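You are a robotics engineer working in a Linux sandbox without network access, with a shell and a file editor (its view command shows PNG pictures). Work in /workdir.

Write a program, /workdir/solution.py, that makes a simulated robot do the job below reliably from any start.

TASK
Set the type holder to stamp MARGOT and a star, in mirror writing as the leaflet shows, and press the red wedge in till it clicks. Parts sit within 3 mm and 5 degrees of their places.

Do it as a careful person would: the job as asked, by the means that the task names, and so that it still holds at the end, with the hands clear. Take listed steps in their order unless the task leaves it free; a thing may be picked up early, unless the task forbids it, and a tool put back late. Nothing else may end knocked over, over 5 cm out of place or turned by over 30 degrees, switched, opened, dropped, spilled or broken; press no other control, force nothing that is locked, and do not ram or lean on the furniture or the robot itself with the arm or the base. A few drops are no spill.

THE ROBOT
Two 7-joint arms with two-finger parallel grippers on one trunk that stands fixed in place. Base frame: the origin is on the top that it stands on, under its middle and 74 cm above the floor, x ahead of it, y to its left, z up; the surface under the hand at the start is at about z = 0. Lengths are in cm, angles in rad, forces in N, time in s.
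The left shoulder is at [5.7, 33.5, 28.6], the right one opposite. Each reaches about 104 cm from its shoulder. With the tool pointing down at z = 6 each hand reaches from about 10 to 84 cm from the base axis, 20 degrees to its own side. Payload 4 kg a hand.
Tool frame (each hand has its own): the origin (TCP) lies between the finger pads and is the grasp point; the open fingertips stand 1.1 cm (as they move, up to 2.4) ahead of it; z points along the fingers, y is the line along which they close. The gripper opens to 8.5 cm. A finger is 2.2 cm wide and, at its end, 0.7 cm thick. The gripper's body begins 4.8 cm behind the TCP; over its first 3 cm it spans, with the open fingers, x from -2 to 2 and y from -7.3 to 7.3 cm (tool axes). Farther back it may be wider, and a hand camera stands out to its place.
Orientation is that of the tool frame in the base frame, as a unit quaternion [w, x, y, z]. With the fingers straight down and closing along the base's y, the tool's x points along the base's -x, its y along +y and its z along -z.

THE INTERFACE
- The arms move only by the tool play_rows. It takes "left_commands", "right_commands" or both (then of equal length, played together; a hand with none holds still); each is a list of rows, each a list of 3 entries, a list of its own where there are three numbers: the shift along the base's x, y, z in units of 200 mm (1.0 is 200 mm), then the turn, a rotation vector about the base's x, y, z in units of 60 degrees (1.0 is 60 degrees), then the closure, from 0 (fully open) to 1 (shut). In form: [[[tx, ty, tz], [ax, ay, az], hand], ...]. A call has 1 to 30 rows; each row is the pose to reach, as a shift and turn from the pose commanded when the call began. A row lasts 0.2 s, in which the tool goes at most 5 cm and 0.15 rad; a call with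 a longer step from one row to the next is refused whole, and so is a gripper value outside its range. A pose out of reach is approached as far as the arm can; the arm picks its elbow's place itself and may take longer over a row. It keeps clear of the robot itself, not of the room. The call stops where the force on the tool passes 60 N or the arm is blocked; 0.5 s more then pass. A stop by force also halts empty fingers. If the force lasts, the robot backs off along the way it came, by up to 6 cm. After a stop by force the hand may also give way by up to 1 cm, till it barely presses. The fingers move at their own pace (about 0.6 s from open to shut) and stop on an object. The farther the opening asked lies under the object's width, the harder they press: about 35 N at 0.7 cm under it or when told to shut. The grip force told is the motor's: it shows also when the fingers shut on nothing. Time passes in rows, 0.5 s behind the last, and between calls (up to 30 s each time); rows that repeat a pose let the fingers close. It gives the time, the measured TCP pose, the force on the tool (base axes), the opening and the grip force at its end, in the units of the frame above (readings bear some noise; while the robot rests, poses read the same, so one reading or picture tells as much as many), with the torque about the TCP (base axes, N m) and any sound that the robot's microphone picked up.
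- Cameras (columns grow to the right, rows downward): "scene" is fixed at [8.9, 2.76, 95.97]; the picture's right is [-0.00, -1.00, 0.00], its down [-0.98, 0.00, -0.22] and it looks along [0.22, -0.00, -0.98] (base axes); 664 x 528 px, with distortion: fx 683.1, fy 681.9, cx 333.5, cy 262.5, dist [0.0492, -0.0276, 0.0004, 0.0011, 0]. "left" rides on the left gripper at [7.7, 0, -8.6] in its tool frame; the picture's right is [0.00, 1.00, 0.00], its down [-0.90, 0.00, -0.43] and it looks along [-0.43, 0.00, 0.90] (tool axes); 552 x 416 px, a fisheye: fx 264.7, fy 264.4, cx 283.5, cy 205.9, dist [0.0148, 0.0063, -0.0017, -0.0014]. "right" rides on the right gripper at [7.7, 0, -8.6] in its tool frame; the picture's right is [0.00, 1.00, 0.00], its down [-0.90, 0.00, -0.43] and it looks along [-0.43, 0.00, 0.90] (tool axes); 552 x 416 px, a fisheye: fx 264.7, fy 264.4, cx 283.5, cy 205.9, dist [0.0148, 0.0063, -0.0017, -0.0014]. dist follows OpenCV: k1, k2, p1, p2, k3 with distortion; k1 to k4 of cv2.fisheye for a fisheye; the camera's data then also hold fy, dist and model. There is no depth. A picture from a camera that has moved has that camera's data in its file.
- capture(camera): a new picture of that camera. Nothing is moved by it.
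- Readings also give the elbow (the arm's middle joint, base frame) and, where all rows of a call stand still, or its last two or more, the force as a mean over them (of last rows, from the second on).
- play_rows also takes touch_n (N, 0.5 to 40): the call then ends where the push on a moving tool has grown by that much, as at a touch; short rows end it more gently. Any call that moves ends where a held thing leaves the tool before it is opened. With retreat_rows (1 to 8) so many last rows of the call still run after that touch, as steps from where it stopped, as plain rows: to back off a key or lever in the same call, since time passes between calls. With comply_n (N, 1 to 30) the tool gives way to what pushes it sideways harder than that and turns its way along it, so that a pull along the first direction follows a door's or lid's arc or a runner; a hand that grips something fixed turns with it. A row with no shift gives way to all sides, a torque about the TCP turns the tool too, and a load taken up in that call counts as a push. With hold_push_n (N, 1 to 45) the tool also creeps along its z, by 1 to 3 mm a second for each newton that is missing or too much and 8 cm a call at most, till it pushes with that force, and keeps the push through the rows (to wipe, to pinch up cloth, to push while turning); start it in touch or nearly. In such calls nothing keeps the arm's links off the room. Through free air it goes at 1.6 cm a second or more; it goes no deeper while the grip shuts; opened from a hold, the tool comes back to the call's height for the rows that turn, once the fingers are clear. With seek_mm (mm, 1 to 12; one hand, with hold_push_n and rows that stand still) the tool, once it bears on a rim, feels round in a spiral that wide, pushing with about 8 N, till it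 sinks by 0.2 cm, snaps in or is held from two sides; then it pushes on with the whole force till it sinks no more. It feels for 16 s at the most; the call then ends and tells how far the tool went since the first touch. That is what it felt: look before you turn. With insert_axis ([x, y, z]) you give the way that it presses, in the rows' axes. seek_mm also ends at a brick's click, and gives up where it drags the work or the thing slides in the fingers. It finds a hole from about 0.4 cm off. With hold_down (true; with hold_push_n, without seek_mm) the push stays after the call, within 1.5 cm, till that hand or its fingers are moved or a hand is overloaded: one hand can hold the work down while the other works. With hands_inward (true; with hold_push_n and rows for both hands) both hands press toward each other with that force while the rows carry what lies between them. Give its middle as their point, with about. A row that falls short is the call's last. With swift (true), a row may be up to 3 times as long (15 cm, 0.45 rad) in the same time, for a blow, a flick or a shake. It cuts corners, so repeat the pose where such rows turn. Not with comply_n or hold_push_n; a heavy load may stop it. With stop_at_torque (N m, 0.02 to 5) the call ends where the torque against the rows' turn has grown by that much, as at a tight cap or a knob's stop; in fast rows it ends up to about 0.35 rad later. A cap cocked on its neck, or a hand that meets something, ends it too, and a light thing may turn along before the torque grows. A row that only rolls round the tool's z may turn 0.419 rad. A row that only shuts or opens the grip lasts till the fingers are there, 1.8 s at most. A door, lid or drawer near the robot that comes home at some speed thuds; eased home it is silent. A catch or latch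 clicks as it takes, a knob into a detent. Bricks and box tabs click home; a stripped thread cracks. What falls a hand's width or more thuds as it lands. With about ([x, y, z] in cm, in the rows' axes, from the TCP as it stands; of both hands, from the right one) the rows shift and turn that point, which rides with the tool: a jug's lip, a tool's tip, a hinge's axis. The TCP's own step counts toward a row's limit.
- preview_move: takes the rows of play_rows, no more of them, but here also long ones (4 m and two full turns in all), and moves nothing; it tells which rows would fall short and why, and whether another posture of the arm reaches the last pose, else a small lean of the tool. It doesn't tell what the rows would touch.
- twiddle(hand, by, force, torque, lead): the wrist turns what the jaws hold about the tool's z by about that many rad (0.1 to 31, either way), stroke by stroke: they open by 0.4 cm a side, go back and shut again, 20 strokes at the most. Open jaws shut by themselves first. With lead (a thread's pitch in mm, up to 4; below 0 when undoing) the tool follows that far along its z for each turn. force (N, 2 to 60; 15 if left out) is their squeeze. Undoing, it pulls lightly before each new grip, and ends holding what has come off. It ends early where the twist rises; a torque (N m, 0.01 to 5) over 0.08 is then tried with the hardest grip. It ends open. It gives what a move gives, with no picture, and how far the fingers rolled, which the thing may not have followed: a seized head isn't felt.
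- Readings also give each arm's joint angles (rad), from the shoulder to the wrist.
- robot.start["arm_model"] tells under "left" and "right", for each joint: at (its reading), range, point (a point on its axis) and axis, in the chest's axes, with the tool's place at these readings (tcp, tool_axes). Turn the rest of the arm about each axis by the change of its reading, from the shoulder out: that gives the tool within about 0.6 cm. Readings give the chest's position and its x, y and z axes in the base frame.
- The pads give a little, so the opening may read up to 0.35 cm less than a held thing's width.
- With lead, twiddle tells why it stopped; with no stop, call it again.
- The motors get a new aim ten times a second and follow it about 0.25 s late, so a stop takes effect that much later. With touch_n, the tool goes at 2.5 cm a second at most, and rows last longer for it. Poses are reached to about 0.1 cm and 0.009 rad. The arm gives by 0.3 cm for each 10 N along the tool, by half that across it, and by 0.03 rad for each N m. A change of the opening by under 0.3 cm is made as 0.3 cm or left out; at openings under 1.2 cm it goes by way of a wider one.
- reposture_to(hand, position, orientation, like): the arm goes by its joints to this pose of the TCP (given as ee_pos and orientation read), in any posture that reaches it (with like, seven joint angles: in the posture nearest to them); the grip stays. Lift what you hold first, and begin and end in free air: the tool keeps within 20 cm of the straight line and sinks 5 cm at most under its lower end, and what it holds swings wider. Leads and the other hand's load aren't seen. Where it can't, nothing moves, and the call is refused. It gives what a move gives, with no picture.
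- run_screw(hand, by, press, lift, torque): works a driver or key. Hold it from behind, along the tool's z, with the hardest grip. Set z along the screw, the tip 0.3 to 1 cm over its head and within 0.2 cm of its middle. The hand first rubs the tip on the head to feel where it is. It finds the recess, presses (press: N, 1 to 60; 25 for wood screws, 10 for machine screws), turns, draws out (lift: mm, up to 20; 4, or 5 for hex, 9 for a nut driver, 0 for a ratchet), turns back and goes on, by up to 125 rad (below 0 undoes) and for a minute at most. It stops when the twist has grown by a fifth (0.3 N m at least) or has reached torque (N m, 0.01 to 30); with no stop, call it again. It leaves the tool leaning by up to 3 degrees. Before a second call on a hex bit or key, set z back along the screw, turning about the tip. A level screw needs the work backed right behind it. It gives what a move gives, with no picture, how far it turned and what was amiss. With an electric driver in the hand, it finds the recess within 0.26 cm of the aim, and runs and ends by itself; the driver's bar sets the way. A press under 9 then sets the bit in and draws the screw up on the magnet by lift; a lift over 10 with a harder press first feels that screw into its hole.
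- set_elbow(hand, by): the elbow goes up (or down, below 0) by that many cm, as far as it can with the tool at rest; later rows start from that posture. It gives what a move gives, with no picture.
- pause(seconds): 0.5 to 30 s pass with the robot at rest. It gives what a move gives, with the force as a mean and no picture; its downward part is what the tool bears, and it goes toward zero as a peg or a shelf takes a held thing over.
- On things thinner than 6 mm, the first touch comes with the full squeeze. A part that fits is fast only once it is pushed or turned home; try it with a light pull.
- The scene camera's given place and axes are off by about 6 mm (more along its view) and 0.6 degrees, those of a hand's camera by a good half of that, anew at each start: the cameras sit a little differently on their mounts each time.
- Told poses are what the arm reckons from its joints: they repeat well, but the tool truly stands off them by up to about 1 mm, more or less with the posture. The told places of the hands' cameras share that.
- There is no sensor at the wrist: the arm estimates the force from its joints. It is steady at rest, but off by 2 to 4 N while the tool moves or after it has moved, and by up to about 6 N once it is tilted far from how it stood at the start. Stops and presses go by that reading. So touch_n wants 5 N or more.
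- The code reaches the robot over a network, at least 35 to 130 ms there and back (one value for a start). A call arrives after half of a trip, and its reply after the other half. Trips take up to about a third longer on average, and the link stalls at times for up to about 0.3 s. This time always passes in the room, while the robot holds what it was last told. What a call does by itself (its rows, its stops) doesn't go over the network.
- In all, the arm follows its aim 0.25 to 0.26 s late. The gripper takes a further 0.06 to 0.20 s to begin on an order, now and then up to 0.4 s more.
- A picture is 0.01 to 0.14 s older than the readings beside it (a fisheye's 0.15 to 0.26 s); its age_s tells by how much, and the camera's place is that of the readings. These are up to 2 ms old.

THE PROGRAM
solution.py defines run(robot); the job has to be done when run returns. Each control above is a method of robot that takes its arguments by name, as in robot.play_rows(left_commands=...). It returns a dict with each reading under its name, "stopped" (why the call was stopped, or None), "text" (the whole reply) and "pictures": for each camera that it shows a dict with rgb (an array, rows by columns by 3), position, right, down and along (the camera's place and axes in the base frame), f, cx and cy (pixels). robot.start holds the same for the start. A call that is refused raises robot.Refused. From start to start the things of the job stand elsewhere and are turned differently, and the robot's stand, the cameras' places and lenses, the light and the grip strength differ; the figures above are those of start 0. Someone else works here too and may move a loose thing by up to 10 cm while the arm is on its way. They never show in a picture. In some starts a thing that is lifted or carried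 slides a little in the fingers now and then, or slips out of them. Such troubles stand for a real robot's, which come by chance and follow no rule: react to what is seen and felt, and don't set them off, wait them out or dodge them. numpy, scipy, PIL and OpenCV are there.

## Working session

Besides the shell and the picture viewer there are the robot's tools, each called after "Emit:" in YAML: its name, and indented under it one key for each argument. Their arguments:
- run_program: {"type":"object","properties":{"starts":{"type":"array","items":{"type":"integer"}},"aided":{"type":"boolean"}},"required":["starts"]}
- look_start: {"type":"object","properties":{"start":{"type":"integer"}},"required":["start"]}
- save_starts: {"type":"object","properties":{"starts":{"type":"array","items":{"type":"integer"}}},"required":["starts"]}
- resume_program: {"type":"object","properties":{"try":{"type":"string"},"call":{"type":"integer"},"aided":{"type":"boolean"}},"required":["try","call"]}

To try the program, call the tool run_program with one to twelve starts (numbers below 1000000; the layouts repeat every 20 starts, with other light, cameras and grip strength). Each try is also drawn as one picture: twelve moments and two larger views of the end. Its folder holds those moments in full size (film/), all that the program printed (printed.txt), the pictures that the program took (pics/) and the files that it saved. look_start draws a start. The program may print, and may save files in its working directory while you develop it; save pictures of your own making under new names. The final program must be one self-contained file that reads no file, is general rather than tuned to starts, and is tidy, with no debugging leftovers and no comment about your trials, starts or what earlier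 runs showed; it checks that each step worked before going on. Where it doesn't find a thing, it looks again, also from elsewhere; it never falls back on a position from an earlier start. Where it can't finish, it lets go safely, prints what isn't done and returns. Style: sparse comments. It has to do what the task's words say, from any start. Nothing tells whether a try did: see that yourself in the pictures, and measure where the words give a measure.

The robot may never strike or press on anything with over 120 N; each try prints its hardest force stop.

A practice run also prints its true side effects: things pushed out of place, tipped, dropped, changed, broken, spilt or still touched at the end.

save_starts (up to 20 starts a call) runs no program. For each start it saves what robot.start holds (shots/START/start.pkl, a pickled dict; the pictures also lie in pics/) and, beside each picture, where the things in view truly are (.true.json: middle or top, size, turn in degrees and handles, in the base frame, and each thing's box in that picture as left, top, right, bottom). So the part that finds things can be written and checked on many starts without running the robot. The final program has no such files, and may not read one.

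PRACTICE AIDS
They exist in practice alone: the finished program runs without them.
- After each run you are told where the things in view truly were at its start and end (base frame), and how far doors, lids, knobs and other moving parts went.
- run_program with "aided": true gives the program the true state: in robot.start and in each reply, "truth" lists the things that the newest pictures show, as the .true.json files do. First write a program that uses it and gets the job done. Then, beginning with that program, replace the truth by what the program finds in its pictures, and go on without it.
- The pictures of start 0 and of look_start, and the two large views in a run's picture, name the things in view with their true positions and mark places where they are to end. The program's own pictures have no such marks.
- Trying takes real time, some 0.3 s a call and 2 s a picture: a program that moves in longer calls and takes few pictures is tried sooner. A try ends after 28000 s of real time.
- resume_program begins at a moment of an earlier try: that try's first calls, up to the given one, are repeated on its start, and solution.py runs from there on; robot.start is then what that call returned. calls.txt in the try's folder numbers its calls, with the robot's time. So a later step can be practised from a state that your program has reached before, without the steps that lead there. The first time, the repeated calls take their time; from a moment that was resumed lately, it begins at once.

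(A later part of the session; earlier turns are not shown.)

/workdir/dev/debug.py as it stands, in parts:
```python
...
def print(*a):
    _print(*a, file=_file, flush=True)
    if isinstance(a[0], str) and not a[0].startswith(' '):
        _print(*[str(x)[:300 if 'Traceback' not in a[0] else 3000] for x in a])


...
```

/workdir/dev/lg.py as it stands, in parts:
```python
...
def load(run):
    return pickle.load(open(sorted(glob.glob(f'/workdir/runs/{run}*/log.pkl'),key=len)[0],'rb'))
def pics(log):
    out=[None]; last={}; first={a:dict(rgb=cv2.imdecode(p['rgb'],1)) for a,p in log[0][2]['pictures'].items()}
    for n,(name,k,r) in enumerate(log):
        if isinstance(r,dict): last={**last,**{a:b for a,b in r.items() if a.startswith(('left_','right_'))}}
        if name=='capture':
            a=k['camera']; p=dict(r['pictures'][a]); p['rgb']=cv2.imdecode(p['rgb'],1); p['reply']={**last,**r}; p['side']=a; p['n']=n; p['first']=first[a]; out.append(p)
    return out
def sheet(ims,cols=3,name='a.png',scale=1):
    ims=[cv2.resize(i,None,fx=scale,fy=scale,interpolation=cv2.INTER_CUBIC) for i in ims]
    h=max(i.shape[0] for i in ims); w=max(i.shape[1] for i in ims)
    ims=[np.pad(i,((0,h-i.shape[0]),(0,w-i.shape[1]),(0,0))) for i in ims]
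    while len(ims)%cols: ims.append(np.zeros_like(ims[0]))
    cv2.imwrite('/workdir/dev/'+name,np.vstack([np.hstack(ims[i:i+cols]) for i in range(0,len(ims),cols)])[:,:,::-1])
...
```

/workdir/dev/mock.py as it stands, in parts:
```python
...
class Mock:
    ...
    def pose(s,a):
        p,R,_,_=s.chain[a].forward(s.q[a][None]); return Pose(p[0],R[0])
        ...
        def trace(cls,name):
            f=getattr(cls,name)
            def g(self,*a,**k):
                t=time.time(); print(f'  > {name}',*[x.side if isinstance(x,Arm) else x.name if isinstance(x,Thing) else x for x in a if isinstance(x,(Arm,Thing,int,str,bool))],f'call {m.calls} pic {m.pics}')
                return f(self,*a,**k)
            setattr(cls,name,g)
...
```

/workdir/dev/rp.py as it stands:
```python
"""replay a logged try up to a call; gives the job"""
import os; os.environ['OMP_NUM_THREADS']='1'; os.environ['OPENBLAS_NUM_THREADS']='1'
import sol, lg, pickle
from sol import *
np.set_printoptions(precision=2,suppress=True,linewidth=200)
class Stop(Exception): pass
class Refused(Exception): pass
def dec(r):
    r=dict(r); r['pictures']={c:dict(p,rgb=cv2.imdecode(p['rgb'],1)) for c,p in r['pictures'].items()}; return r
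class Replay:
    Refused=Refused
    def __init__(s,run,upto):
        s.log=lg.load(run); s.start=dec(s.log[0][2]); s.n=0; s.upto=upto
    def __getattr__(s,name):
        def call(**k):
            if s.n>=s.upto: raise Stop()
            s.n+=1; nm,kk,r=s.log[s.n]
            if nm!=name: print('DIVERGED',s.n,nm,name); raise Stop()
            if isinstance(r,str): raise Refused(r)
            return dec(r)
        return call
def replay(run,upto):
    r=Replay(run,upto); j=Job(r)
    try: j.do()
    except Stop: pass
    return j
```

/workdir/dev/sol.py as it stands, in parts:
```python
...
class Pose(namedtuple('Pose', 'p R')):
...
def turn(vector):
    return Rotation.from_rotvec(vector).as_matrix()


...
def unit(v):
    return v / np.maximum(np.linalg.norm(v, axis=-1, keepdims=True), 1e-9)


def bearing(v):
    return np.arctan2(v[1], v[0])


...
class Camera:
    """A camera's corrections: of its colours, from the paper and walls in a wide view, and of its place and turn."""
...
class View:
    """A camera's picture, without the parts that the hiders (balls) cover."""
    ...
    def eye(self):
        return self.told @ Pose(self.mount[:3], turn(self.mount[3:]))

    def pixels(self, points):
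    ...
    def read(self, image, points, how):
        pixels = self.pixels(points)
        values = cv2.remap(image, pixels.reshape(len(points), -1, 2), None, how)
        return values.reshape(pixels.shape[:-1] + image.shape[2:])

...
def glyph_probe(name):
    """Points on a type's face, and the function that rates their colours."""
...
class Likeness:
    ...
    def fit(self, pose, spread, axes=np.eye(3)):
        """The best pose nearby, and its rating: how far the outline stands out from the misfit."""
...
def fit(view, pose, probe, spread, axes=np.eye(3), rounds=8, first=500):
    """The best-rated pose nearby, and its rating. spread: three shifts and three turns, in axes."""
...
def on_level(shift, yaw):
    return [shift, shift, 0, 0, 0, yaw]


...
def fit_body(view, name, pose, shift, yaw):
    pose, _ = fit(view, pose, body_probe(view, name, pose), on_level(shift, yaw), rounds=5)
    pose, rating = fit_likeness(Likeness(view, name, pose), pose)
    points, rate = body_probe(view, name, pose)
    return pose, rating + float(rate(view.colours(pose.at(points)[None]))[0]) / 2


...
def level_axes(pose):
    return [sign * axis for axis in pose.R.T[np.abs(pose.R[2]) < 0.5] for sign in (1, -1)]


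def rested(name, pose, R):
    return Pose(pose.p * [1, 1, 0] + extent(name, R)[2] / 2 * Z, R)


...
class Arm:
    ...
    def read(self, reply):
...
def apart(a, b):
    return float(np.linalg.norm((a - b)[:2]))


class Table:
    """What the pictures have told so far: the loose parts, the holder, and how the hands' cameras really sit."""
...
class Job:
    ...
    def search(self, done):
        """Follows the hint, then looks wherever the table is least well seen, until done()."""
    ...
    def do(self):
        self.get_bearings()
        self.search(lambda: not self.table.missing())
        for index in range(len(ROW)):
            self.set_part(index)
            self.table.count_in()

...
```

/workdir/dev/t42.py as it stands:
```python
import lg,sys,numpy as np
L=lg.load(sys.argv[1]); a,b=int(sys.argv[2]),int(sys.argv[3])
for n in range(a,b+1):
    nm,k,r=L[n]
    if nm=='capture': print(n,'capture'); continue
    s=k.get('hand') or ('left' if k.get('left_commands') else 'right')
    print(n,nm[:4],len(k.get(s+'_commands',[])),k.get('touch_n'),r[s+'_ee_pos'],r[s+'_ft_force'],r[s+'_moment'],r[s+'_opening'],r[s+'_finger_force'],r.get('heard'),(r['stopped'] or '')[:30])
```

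View /workdir/dev/a.png

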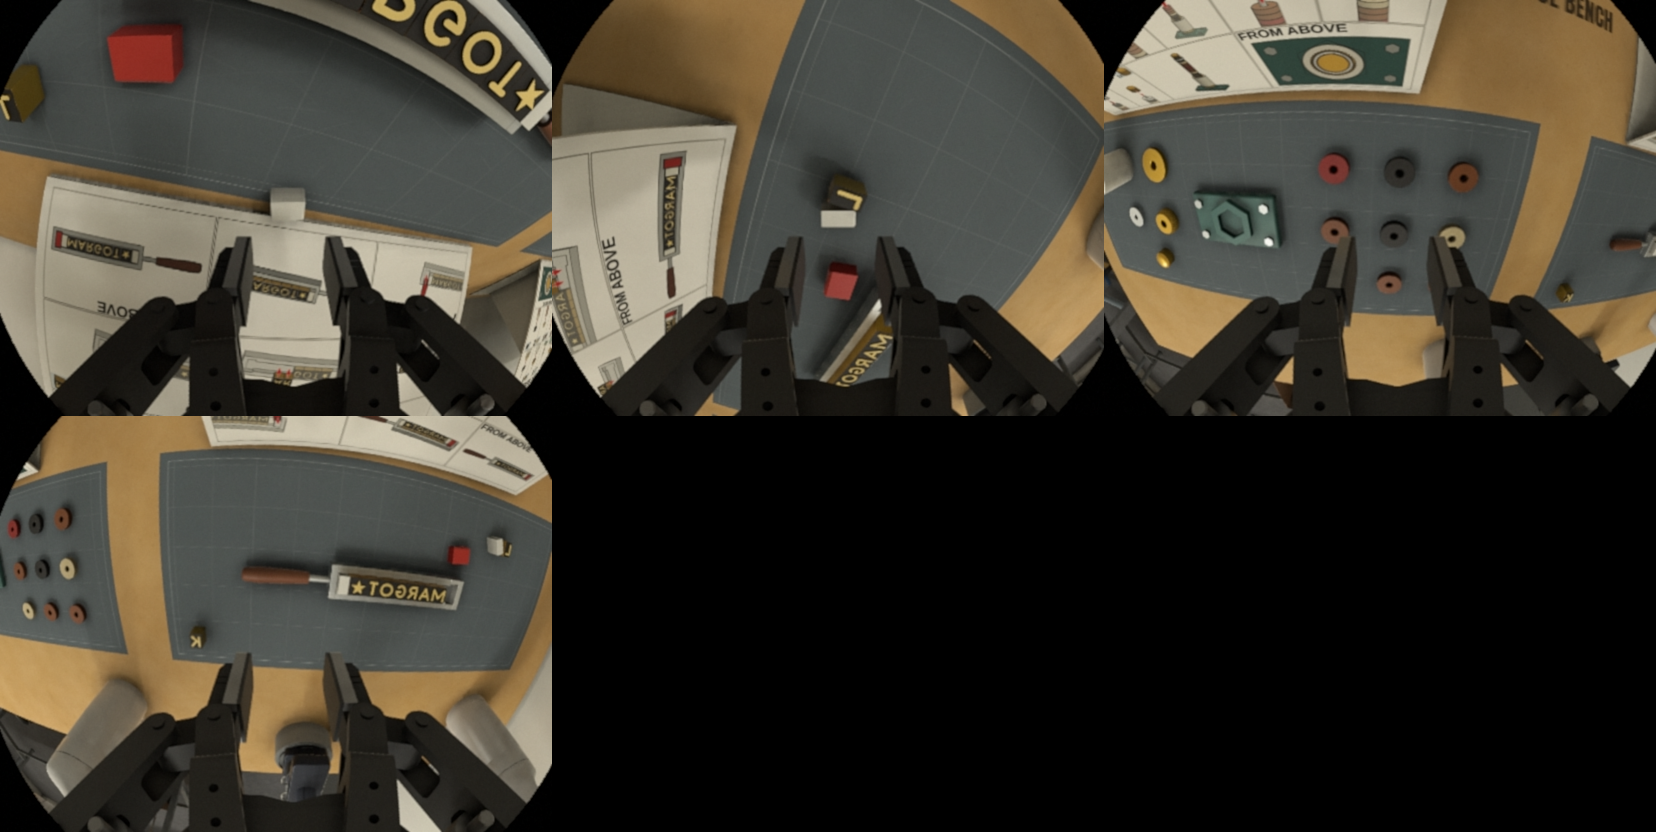

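```bash
cd /workdir/dev; cat > t44.py <<'EOF'
import lg,sys,numpy as np
P=lg.pics(lg.load('022_start185'))
for k in range(93,112):
    T=P[k]['reply'].get('truth') or []
    print(k,P[k]['n'],[(t['name'][:8],t['centre'],t['yaw'],t['tilt']) for t in T if 'holder' in t['name'] or 'spacer' in t['name'] and t['centre'][1]<-10 or 'letter m' in t['name']])
EOF
python3 t44.py; python3 lg.py 022_start185 z 94 106 107 108 109 110; cat > t45.py <<'EOF'
from rp import *
ti=Table.take_in; cnt=[0]
def take_in(self,view,holder=False):
    before={id(t):(t.name,t.pose.p.copy()) for t in self.things}
    r=ti(self,view,holder); cnt[0]+=1
    L=[(t.pose.p,round(t.rating,2),round(float(t.detail),1)) for t in self.things if t.name=='L']
    s=str(L)
    if s!=last[0]: print('call',R.n,s,[(t.name,t.pose.p) for t in r if apart(t.pose.p,np.array([38,-25.5,0]))<3])
    last[0]=s; return r
last=['']; Table.take_in=take_in
R=Replay('022_start185',268); j=Job(R)
try: j.do()
except Stop: pass
EOF
timeout 550 python3 t45.py
```

```text
93 368 [('type hol', [30.0, -4.2, 1.0], -90.0, 0), ('blank sp', [30.0, -13.1, 6.3], -90.0, 89), ('letter m', [30.0, -14.2, 2.1], -90.0, 0)]
94 377 [('type hol', [30.0, -4.2, 1.0], -90.0, 0), ('blank sp', [30.0, -15.8, 1.9], -90.0, 90), ('letter m', [30.0, -14.1, 2.1], -90.0, 0)]
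95 379 [('type hol', [30.0, -4.2, 1.0], -90.0, 0), ('blank sp', [30.0, -15.8, 1.9], -90.0, 90), ('letter m', [30.0, -14.1, 2.1], -90.0, 0)]
96 381 [('type hol', [30.0, -4.2, 1.0], -90.0, 0), ('blank sp', [30.0, -15.8, 1.9], -90.0, 90), ('letter m', [30.0, -14.1, 2.1], -90.0, 0)]
97 392 [('type hol', [30.0, -4.2, 1.0], -90.0, 0), ('blank sp', [30.0, -15.8, 1.9], -90.0, 90), ('letter m', [30.0, -14.1, 2.1], -90.0, 0)]
98 395 [('type hol', [30.0, -4.2, 1.0], -90.0, 0), ('blank sp', [30.0, -15.8, 1.9], -90.0, 90), ('letter m', [30.0, -14.1, 2.1], -90.0, 0)]
99 409 [('type hol', [30.1, -4.1, 1.0], -90.0, 0), ('blank sp', [30.0, -15.8, 1.9], -90.0, 90), ('letter m', [30.1, -14.1, 2.1], -90.0, 0)]
100 413 [('type hol', [30.1, -4.1, 1.0], -90.0, 0), ('blank sp', [30.0, -15.8, 1.9], -90.0, 90), ('letter m', [30.1, -14.1, 2.1], -90.0, 0)]
101 421 [('type hol', [30.1, -4.1, 1.0], -90.0, 0), ('blank sp', [30.0, -15.8, 1.9], -90.0, 90), ('letter m', [30.1, -14.1, 2.1], -90.0, 0)]
102 423 [('type hol', [30.1, -4.1, 1.0], -90.0, 0), ('blank sp', [30.0, -15.8, 1.9], -90.0, 90), ('letter m', [30.1, -14.1, 2.1], -90.0, 0)]
103 425 [('type hol', [30.1, -4.1, 1.0], -90.0, 0), ('blank sp', [30.0, -15.8, 1.9], -90.0, 90), ('letter m', [30.1, -14.1, 2.1], -90.0, 0)]
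104 437 [('type hol', [30.1, -4.1, 1.0], -90.0, 0), ('blank sp', [30.1, -15.8, 1.9], -90.0, 90), ('letter m', [30.1, -14.1, 2.1], -90.0, 0)]
105 441 [('type hol', [30.1, -4.1, 1.0], -90.0, 0), ('blank sp', [30.1, -15.8, 1.9], -90.0, 90), ('letter m', [30.1, -14.1, 2.1], -90.0, 0)]
106 444 [('type hol', [30.1, -4.1, 1.0], -90.0, 0), ('blank sp', [30.1, -15.8, 1.9], -90.0, 90), ('letter m', [30.1, -14.1, 2.1], -90.0, 0)]
107 452 [('type hol', [30.1, -4.1, 1.0], -90.0, 0), ('blank sp', [30.0, -16.7, 1.9], -90.0, 90), ('letter m', [30.1, -14.1, 2.1], -90.0, 0)]
108 458 [('type hol', [30.1, -4.1, 1.0], -90.0, 0), ('blank sp', [30.0, -16.8, 1.9], -90.0, 90), ('letter m', [30.1, -14.1, 2.1], -90.0, 0)]
109 466 [('type hol', [30.1, -4.1, 1.0], -90.0, 0), ('blank sp', [30.0, -16.8, 1.9], -90.0, 90), ('letter m', [30.1, -14.1, 2.1], -90.0, 0)]
110 472 [('type hol', [30.1, -4.1, 1.0], -90.0, 0), ('blank sp', [30.0, -16.8, 1.9], -90.0, 90), ('letter m', [30.1, -14.1, 2.1], -90.0, 0)]
111 478 [('type hol', [30.1, -4.1, 1.0], -90.0, 0), ('blank sp', [30.0, -16.9, 1.9], -89.0, 90), ('letter m', [30.1, -14.1, 2.1], -90.0, 0)]
call 0 [] []
call 0 [(array([ 37.74, -25.96,   1.25]), 0.91, 6.3)] [('L', array([ 37.74, -25.96,   1.25]))]
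spacer: the part has slipped
call 30 [(array([ 38.05, -25.48,   1.25]), 0.95, 7.3)] [('L', array([ 38.05, -25.48,   1.25]))]
call 58 [(array([ 38.06, -25.51,   1.25]), 0.95, 7.4)] [('L', array([ 38.06, -25.51,   1.25]))]
call 60 [(array([ 38.14, -25.55,   1.25]), 0.97, 8.3)] [('L', array([ 38.14, -25.55,   1.25]))]
spacer: the jaws found 1.40 cm instead of 2.20
call 102 [(array([ 38.03, -25.47,   1.25]), 0.98, 8.7)] [('L', array([ 38.03, -25.47,   1.25]))]
star: there is no room for the grasp
call 107 [(array([ 38.02, -25.47,   1.25]), 1.0, 14.4)] [('L', array([ 38.02, -25.47,   1.25]))]
star: there is no room for the grasp
star: there is no room for the grasp
call 114 [] [('T', array([ 38.01, -25.8 ,   1.25]))]
spacer: the spacer is out of reach
```

View /workdir/dev/a.png

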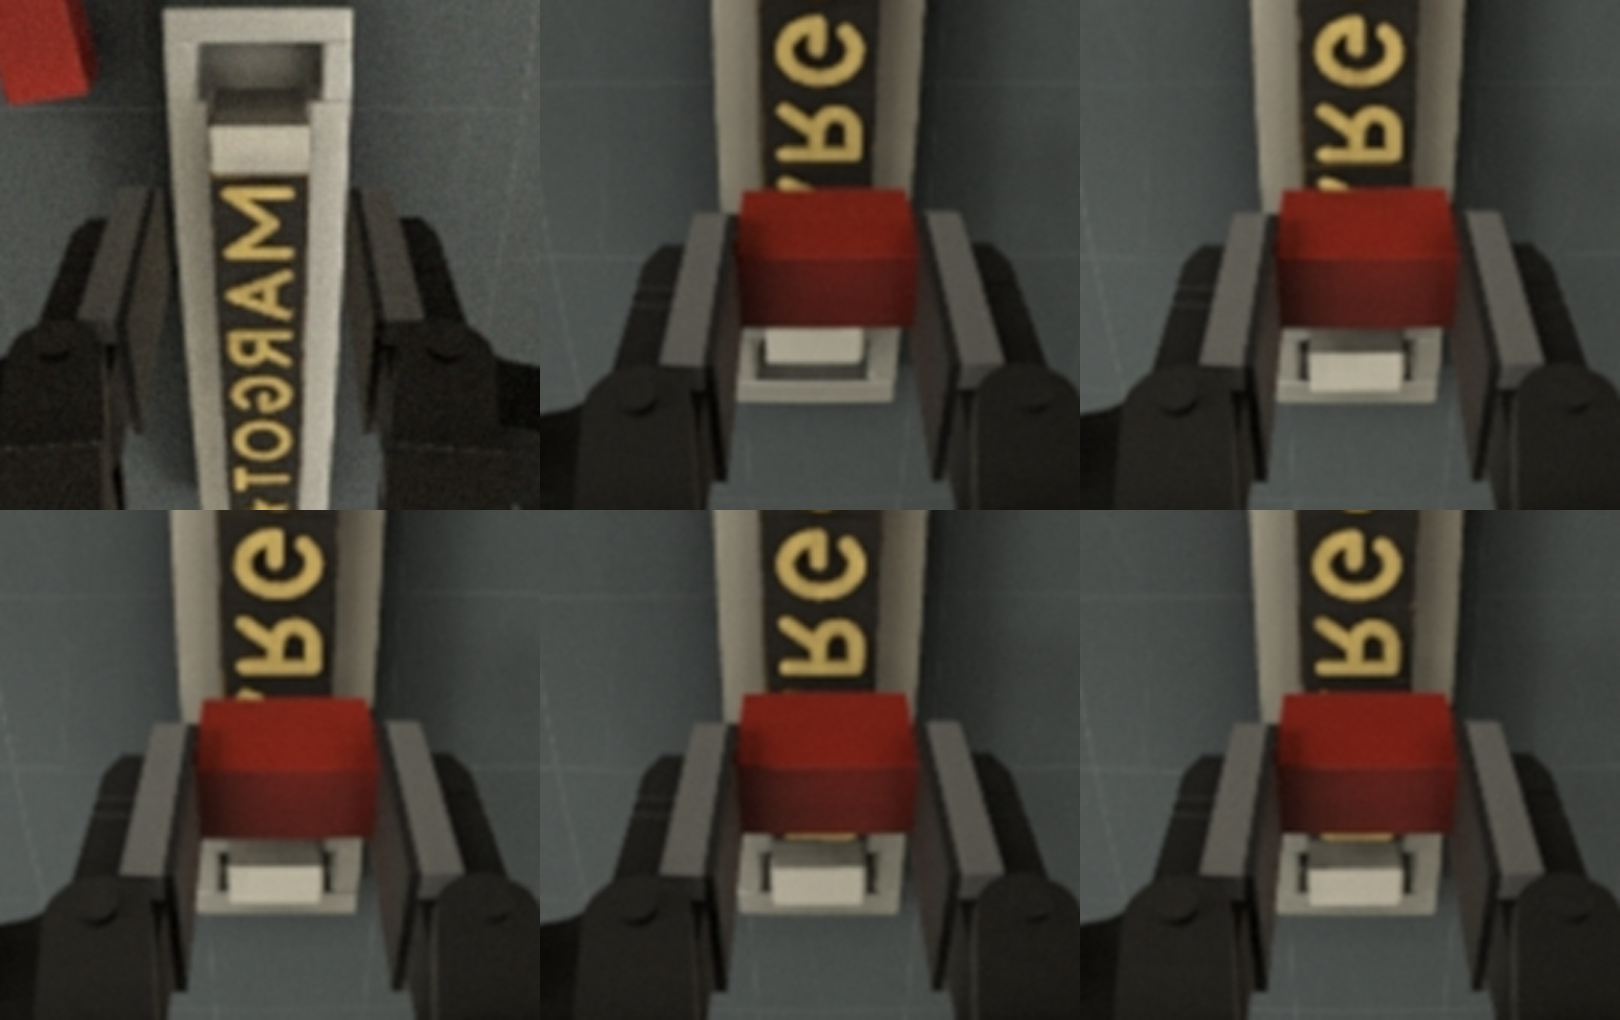

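```bash
cd /workdir/dev; python3 t42.py 022_start185 441 456; python3 t42.py 022_start190 280 312 | cut -c1-100; python3 - <<'EOF'
import lg
P=lg.pics(lg.load('022_start190'))
for k in range(52,59):
    T=P[k]['reply'].get('truth') or []
    print(k,P[k]['n'],[(t['name'][:8],t['centre'],t['yaw'],t['tilt']) for t in T if 'holder' in t['name'] or 'spacer' in t['name'] and t['centre'][1]<-10 or 'wedge' in t['name']])
EOF
```

```text
441 capture
442 play 3 None [19.29, -10.93, 8.11] [1.3, -0.3, -1.9] [0.22, 0.03, 0.21] 2.81 21.0 None 
443 play 8 None [30.12, -10.97, 8.91] [-1.0, -0.6, -0.8] [0.23, -0.33, 0.14] 2.81 20.8 None 
444 capture
445 play 5 None [30.0, -17.15, 8.84] [0.7, -0.2, 0.3] [0.11, 0.0, 0.26] 2.81 20.8 None 
446 play 7 None [30.08, -17.15, 6.27] [-0.6, -1.0, 0.1] [0.31, -0.28, 0.21] 2.81 20.0 None 
447 play 1 None [29.94, -17.23, 7.45] [-0.1, -1.2, -1.2] [0.31, -0.22, 0.16] 2.81 20.5 None 
448 play 5 None [30.05, -17.21, 6.68] [-1.5, -1.5, 5.4] [0.51, -0.18, 0.28] 2.81 20.6 None 
449 play 13 7 [30.03, -17.23, 6.69] [-0.2, -1.5, -0.4] [0.26, 0.05, 0.4] 2.81 20.3 None stopped in row 4 (left hand): 
450 play 1 None [30.12, -17.17, 8.1] [0.0, -1.5, -1.3] [0.29, -0.11, 0.02] 2.81 20.6 None 
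451 play 4 None [30.16, -11.0, 8.86] [0.2, -0.9, -1.9] [0.35, -0.21, 0.19] 2.81 20.7 None 
452 capture
453 play 5 None [29.99, -17.15, 8.85] [-0.5, 0.3, 0.0] [0.11, -0.17, 0.02] 2.81 20.4 None 
454 play 7 None [30.03, -17.18, 6.67] [0.4, 1.2, 7.5] [0.3, -0.01, 0.22] 2.81 20.0 None 
455 play 13 7 [30.0, -17.28, 6.69] [0.9, -1.6, 1.3] [0.29, 0.05, 0.19] 2.81 20.4 None stopped in row 4 (left hand): 
456 play 1 None [30.03, -17.13, 8.04] [-0.7, -0.5, -0.8] [0.27, -0.29, 0.22] 2.81 20.4 None 
280 capture
281 play 3 None [29.11, -18.76, 8.83] [2.2, 0.4, 0.8] [-0.09, 0.34, 0.15] 2.81 20.3 None 
282 play 7 None [29.14, -18.78, 6.27] [2.6, -0.8, 0.9] [0.05, 0.47, 0.1] 2.81 19.5 None 
283 play 1 None [29.16, -18.93, 7.45] [2.9, 1.1, -0.4] [-0.15, 0.54, 0.11] 2.81 19.6 None 
284 play 5 None [29.15, -18.86, 6.25] [0.7, 1.7, 1.0] [-0.25, 0.14, 0.11] 2.81 19.2 None 
285 play 13 7 [29.15, -18.88, 5.45] [1.0, 1.0, 1.7] [-0.06, 0.18, -0.1] 2.81 19.6 None stopped in ro
286 play 4 None [29.18, -18.75, 4.57] [2.6, 1.8, 2.6] [0.04, 0.33, 0.13] 2.81 19.5 None 
287 play 5 None [29.23, -18.77, 4.43] [1.2, 9.3, 18.4] [0.04, 0.51, 0.12] 2.81 19.3 None 
288 play 2 None [29.23, -18.77, 4.43] [0.0, 12.7, 27.2] [0.1, 0.55, 0.14] 2.81 19.6 None 
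289 play 2 None [29.23, -18.77, 4.43] [-0.7, 14.6, 32.3] [0.15, 0.6, 0.13] 2.81 19.6 None 
290 play 2 None [29.23, -18.77, 4.43] [-1.3, 16.6, 37.6] [0.2, 0.65, 0.13] 2.81 19.9 None 
291 play 7 None [29.22, -18.78, 4.44] [2.6, 4.6, 6.2] [-0.01, 0.42, 0.13] 2.81 19.4 None 
292 play 3 None [29.12, -18.95, 8.13] [2.1, 0.4, -0.1] [-0.1, 0.36, 0.06] 2.81 19.4 None 
293 play 3 None [30.55, -15.5, 8.88] [1.2, -0.2, 1.2] [0.05, 0.32, 0.06] 2.81 19.9 None 
294 capture
295 play 3 None [29.33, -18.5, 8.83] [2.5, 0.1, -0.2] [0.04, 0.44, 0.01] 2.81 19.3 None 
296 play 7 None [29.28, -18.54, 6.32] [0.3, 1.0, 4.2] [-0.23, 0.28, 0.1] 2.81 19.7 None 
297 play 13 7 [29.33, -18.6, 5.35] [1.7, -1.4, 2.3] [0.06, 0.37, 0.12] 2.81 19.5 None stopped in row
298 play 4 None [29.36, -18.72, 5.27] [1.0, 0.2, 14.8] [0.12, 0.35, 0.11] 2.81 19.5 None 
299 play 2 None [29.35, -18.71, 5.03] [0.8, 1.5, 15.4] [-0.02, 0.45, 0.08] 2.81 20.1 None 
300 play 3 None [29.36, -18.7, 4.49] [1.9, 1.1, 15.5] [-0.07, 0.59, 0.18] 2.81 19.2 None 
301 play 4 None [29.37, -18.73, 4.39] [-0.4, 5.5, 28.2] [0.22, 0.62, 0.18] 2.81 19.8 None 
302 play 2 None [29.37, -18.73, 4.39] [-1.3, 8.2, 35.2] [0.31, 0.65, 0.17] 2.81 20.2 None 
303 play 7 None [29.37, -18.71, 4.4] [2.4, -3.5, 4.2] [-0.08, 0.46, 0.2] 2.81 19.5 None 
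304 play 3 None [29.3, -18.5, 8.12] [1.5, 1.6, 0.5] [-0.17, 0.36, -0.03] 2.81 19.5 None 
305 play 3 None [30.53, -15.36, 8.85] [1.5, 1.3, 0.1] [-0.15, 0.39, -0.01] 2.81 19.1 None 
306 capture
307 play 3 None [29.19, -18.69, 8.8] [1.1, 1.7, 0.2] [-0.21, 0.21, 0.0] 2.81 19.7 None 
308 play 7 None [29.23, -18.65, 6.27] [1.4, 1.2, 2.0] [-0.2, 0.22, 0.06] 2.81 19.5 None 
309 play 1 None [29.3, -18.78, 7.42] [1.3, 0.8, 0.5] [-0.22, 0.31, 0.09] 2.81 19.4 None 
310 play 5 None [29.26, -18.75, 6.27] [0.8, 0.3, 0.6] [-0.12, 0.18, -0.01] 2.81 19.3 None 
311 play 13 7 [29.24, -18.86, 5.65] [1.5, 0.6, 3.9] [-0.11, 0.42, 0.04] 2.81 19.4 None stopped in ro
312 play 4 None [29.25, -18.97, 5.54] [0.8, 1.8, 16.3] [0.1, 0.57, -0.01] 2.81 20.0 None 
52 256 [('type hol', [34.2, -6.6, 1.0], -113.0, 0), ('blank sp', [29.7, -17.4, 1.9], 67.0, 0), ('locking ', [30.3, -15.7, 6.3], 67.0, 0)]
53 268 [('type hol', [34.2, -6.6, 1.0], -113.0, 0), ('blank sp', [29.7, -17.4, 1.9], 67.0, 0), ('locking ', [30.4, -15.5, 6.5], 67.0, 0)]
54 280 [('type hol', [34.2, -6.6, 1.0], -113.0, 0), ('blank sp', [29.7, -17.4, 1.9], 67.0, 0), ('locking ', [30.5, -15.5, 6.5], 67.0, 1)]
55 294 [('type hol', [34.2, -6.6, 1.0], -113.0, 0), ('blank sp', [29.7, -17.4, 1.9], 67.0, 0), ('locking ', [30.4, -15.5, 6.5], 67.0, 0)]
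56 306 [('type hol', [34.2, -6.6, 1.0], -113.0, 0), ('blank sp', [29.2, -18.3, 1.9], 65.0, 0), ('locking ', [30.4, -15.4, 7.4], 67.0, 1)]
57 316 [('type hol', [34.2, -6.6, 1.0], -113.0, 0), ('blank sp', [29.3, -18.2, 1.9], 66.0, 0), ('locking ', [30.5, -15.5, 7.4], 67.0, 2)]
58 331 [('type hol', [34.2, -6.6, 1.0], -113.0, 0), ('blank sp', [29.3, -18.3, 1.9], 67.0, 0), ('locking ', [23.4, 2.8, 0.7], -150.0, 90)]
```

```bash
cd /workdir/runs; grep -n "DROP O" -A8 022_start186/trace.txt | cut -c1-160; grep -c "pinch" 022_start186/trace.txt; cd ../dev; python3 - <<'EOF'
import lg,re
T=open('/workdir/runs/022_start186/trace.txt').read().split('DROP O')[1]
k=int(re.search(r' p(\d+) look_from',T)[1])
A=lg.pics(lg.load('022_start186')); B=lg.pics(lg.load('022_start189'))
lg.sheet([A[k]['rgb'],A[k+1]['rgb'],B[71]['rgb'],B[44]['rgb'],B[45]['rgb'],B[46]['rgb']],3)
print(k)
EOF
```

```text
61:DROP O tilted at [10.1 -2.8 11.3]
62-  211s [112-119] p21 grab left O@[ 9.98 -4.78  1.25]/-51 r0.99 [10.14 -4.97  3.72] !! the part has slipped
63-O: the part has slipped
64-  216s [121-123] p22 look_from [10.09 -2.83 11.3 ] 27 -> left  
65-  219s [123-125] p23 look_from [19.   -1.56 11.3 ] 32 -> left  
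66-  226s [125-129] p23 pinch [ 15.53 -11.07   0.  ] (0.00 0 3.45) -> left  
67-  232s [129-133] p23 pinch [ 15.53 -11.07   0.  ] (1.30 0 3.45) -> left  
68-  237s [133-137] p23 pinch [ 15.53 -11.07   0.  ] (2.60 0 3.45) -> left  
69-  243s [137-141] p23 pinch [ 15.53 -11.07   0.  ] (3.90 0 3.45) -> left  
165
22
```

View /workdir/dev/a.png

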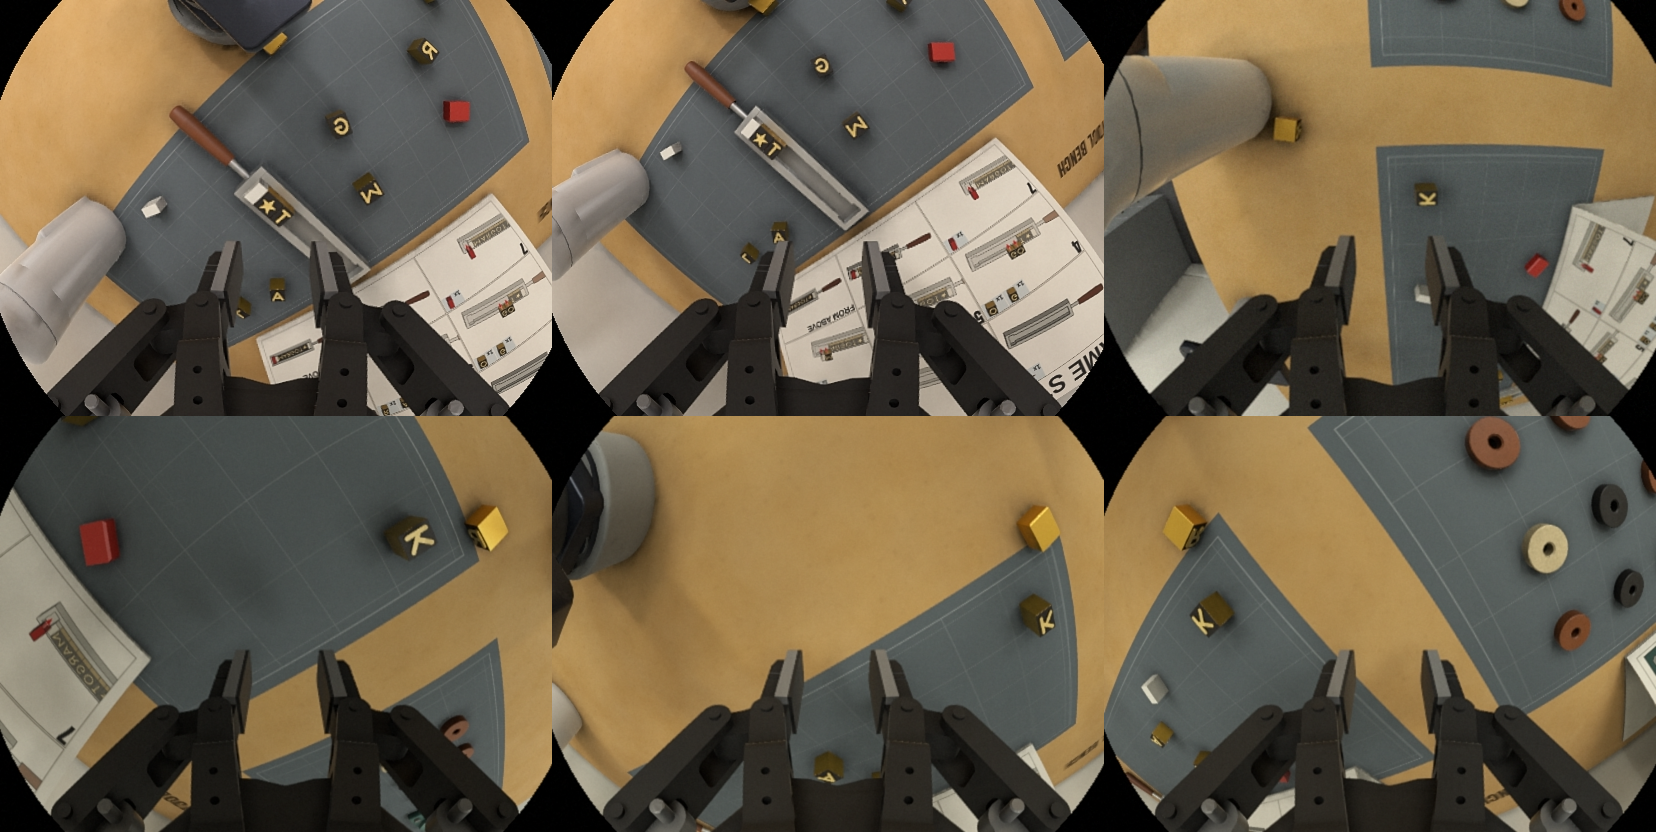

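```bash
cd /workdir/dev; cat > t46.py <<'EOF'
from rp import *
B=lg.pics(lg.load('022_start189'))
def V(p): return View(p,Camera(p['first']),np.zeros((0,4)))
ims=[]
for ks,pose in (((44,45,46),(19.87,24.04,10)),((54,55,56),(19.93,21.08,-4)),((59,60,61),(19.87,21.12,40)),((50,51),(21.8,19.67,87))):
  for k in ks:
    v=V(B[k]); P=Pose(np.array([*pose[:2],.8]),turn(np.radians(pose[2])*Z)@turn(-np.pi/2*Y)); name='R'; out=[]
    for way, roll in product(level_axes(P), np.arange(4) * np.pi / 2):
        c=unit(v.eye.p - P.p) @ way
        if c > 0.25:
            guess = rested(name, P, turn(bearing(way) * Z) @ turn(np.pi / 2 * Y) @ turn(roll * Z))
            guess, body = fit_body(v, name, guess, 0.15, 0.04)
            _, rating = fit(v, guess, glyph_probe(name), on_level(0.08, 0.03), rounds=4)
            out.append(f'{np.degrees(bearing(way)):.0f}/{np.degrees(roll):.0f} c{c:.2f} b{body:.1f} g{rating:.2f}')
    print(k,[ (t['yaw'],t['centre']) for t in B[k]['reply']['truth'] if 'letter r' in t['name']],' | '.join(out))
    x,y=v.pixels(P.p[None])[0].astype(int); ims.append(cv2.resize(np.pad(B[k]['rgb'],((40,40),(40,40),(0,0)))[y:y+80,x:x+80],None,fx=4,fy=4,interpolation=cv2.INTER_CUBIC))
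lg.sheet(ims,6)
EOF
python3 t46.py
```

```text
44 [(-178.0, [20.0, 24.1, 0.8])] -80/0 c0.48 b3.6 g0.14 | -80/90 c0.48 b2.2 g-0.01 | -80/180 c0.48 b3.9 g0.40 | -80/270 c0.48 b2.2 g0.23 | 10/0 c0.48 b4.0 g0.14 | 10/90 c0.48 b2.2 g0.16 | 10/180 c0.48 b4.0 g0.38 | 10/270 c0.48 b2.2 g0.07
45 [(-178.0, [20.0, 24.1, 0.8])] -80/0 c0.48 b3.7 g0.04 | -80/90 c0.48 b2.4 g-0.21 | -80/180 c0.48 b3.6 g0.28 | -80/270 c0.48 b2.4 g-0.06 | -170/0 c0.48 b4.5 g0.11 | -170/90 c0.48 b3.1 g-0.08 | -170/180 c0.48 b4.5 g0.21 | -170/270 c0.48 b3.2 g0.20
46 [(-178.0, [20.0, 24.1, 0.8])] 100/0 c0.48 b4.0 g0.30 | 100/90 c0.48 b2.9 g0.16 | 100/180 c0.48 b4.0 g0.36 | 100/270 c0.48 b1.0 g0.09 | 10/0 c0.48 b4.0 g0.33 | 10/90 c0.48 b2.8 g0.25 | 10/180 c0.48 b4.0 g0.59 | 10/270 c0.48 b3.1 g-0.05
54 [(169.0, [20.0, 21.0, 0.8])] -94/0 c0.48 b3.5 g0.22 | -94/90 c0.48 b0.4 g0.22 | -94/180 c0.48 b3.5 g0.43 | -94/270 c0.48 b0.8 g0.25 | -4/0 c0.48 b3.7 g0.17 | -4/90 c0.48 b2.4 g0.19 | -4/180 c0.48 b3.7 g0.42 | -4/270 c0.48 b2.7 g-0.18
55 [(169.0, [20.0, 21.0, 0.8])] -94/0 c0.48 b3.4 g0.11 | -94/90 c0.48 b2.1 g-0.13 | -94/180 c0.48 b3.4 g0.37 | -94/270 c0.48 b2.2 g0.03 | 176/0 c0.48 b4.7 g0.04 | 176/90 c0.48 b2.6 g-0.17 | 176/180 c0.48 b4.7 g0.20 | 176/270 c0.48 b2.7 g0.14
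56 [(169.0, [20.0, 21.0, 0.8])] 86/0 c0.48 b4.3 g0.32 | 86/90 c0.48 b2.6 g0.22 | 86/180 c0.48 b4.3 g0.36 | 86/270 c0.48 b2.6 g0.17 | -4/0 c0.48 b4.4 g0.23 | -4/90 c0.48 b2.9 g0.09 | -4/180 c0.48 b4.4 g0.49 | -4/270 c0.48 b2.3 g0.34
59 [(-147.0, [19.9, 21.2, 0.8])] 130/0 c0.48 b4.5 g-0.18 | 130/90 c0.48 b2.7 g0.10 | 130/180 c0.48 b4.5 g0.14 | 130/270 c0.48 b2.5 g0.17 | -140/0 c0.48 b5.4 g0.15 | -140/90 c0.48 b2.8 g0.15 | -140/180 c0.48 b5.4 g0.33 | -140/270 c0.48 b3.5 g0.18
60 [(-147.0, [19.9, 21.2, 0.8])] -50/0 c0.48 b4.2 g0.07 | -50/90 c0.48 b1.5 g0.11 | -50/180 c0.48 b4.2 g0.40 | -50/270 c0.48 b1.6 g0.08 | 40/0 c0.48 b4.8 g0.22 | 40/90 c0.48 b1.9 g0.35 | 40/180 c0.48 b4.8 g0.50 | 40/270 c0.48 b1.9 g-0.03
61 [(-147.0, [19.9, 21.2, 0.8])] -50/0 c0.48 b3.6 g-0.17 | -50/90 c0.48 b2.1 g-0.18 | -50/180 c0.48 b3.6 g0.14 | -50/270 c0.48 b2.1 g0.26 | -140/0 c0.48 b5.5 g0.05 | -140/90 c0.48 b1.9 g-0.11 | -140/180 c0.48 b5.5 g0.40 | -140/270 c0.48 b1.9 g0.19
50 [(-114.0, [21.8, 19.7, 0.8])] 177/0 c0.48 b4.3 g0.21 | 177/90 c0.48 b2.2 g0.00 | 177/180 c0.48 b4.3 g0.44 | 177/270 c0.48 b2.2 g0.16 | -93/0 c0.48 b5.7 g0.26 | -93/90 c0.48 b3.3 g-0.07 | -93/180 c0.48 b5.6 g-0.03 | -93/270 c0.48 b2.7 g-0.06
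51 [(-114.0, [21.8, 19.7, 0.8])] -3/0 c0.48 b3.5 g0.18 | -3/90 c0.48 b0.6 g-0.04 | -3/180 c0.48 b3.5 g0.39 | -3/270 c0.48 b0.6 g0.11 | 87/0 c0.48 b3.8 g0.30 | 87/90 c0.48 b2.6 g0.44 | 87/180 c0.48 b3.7 g0.70 | 87/270 c0.48 b2.5 g0.05
```

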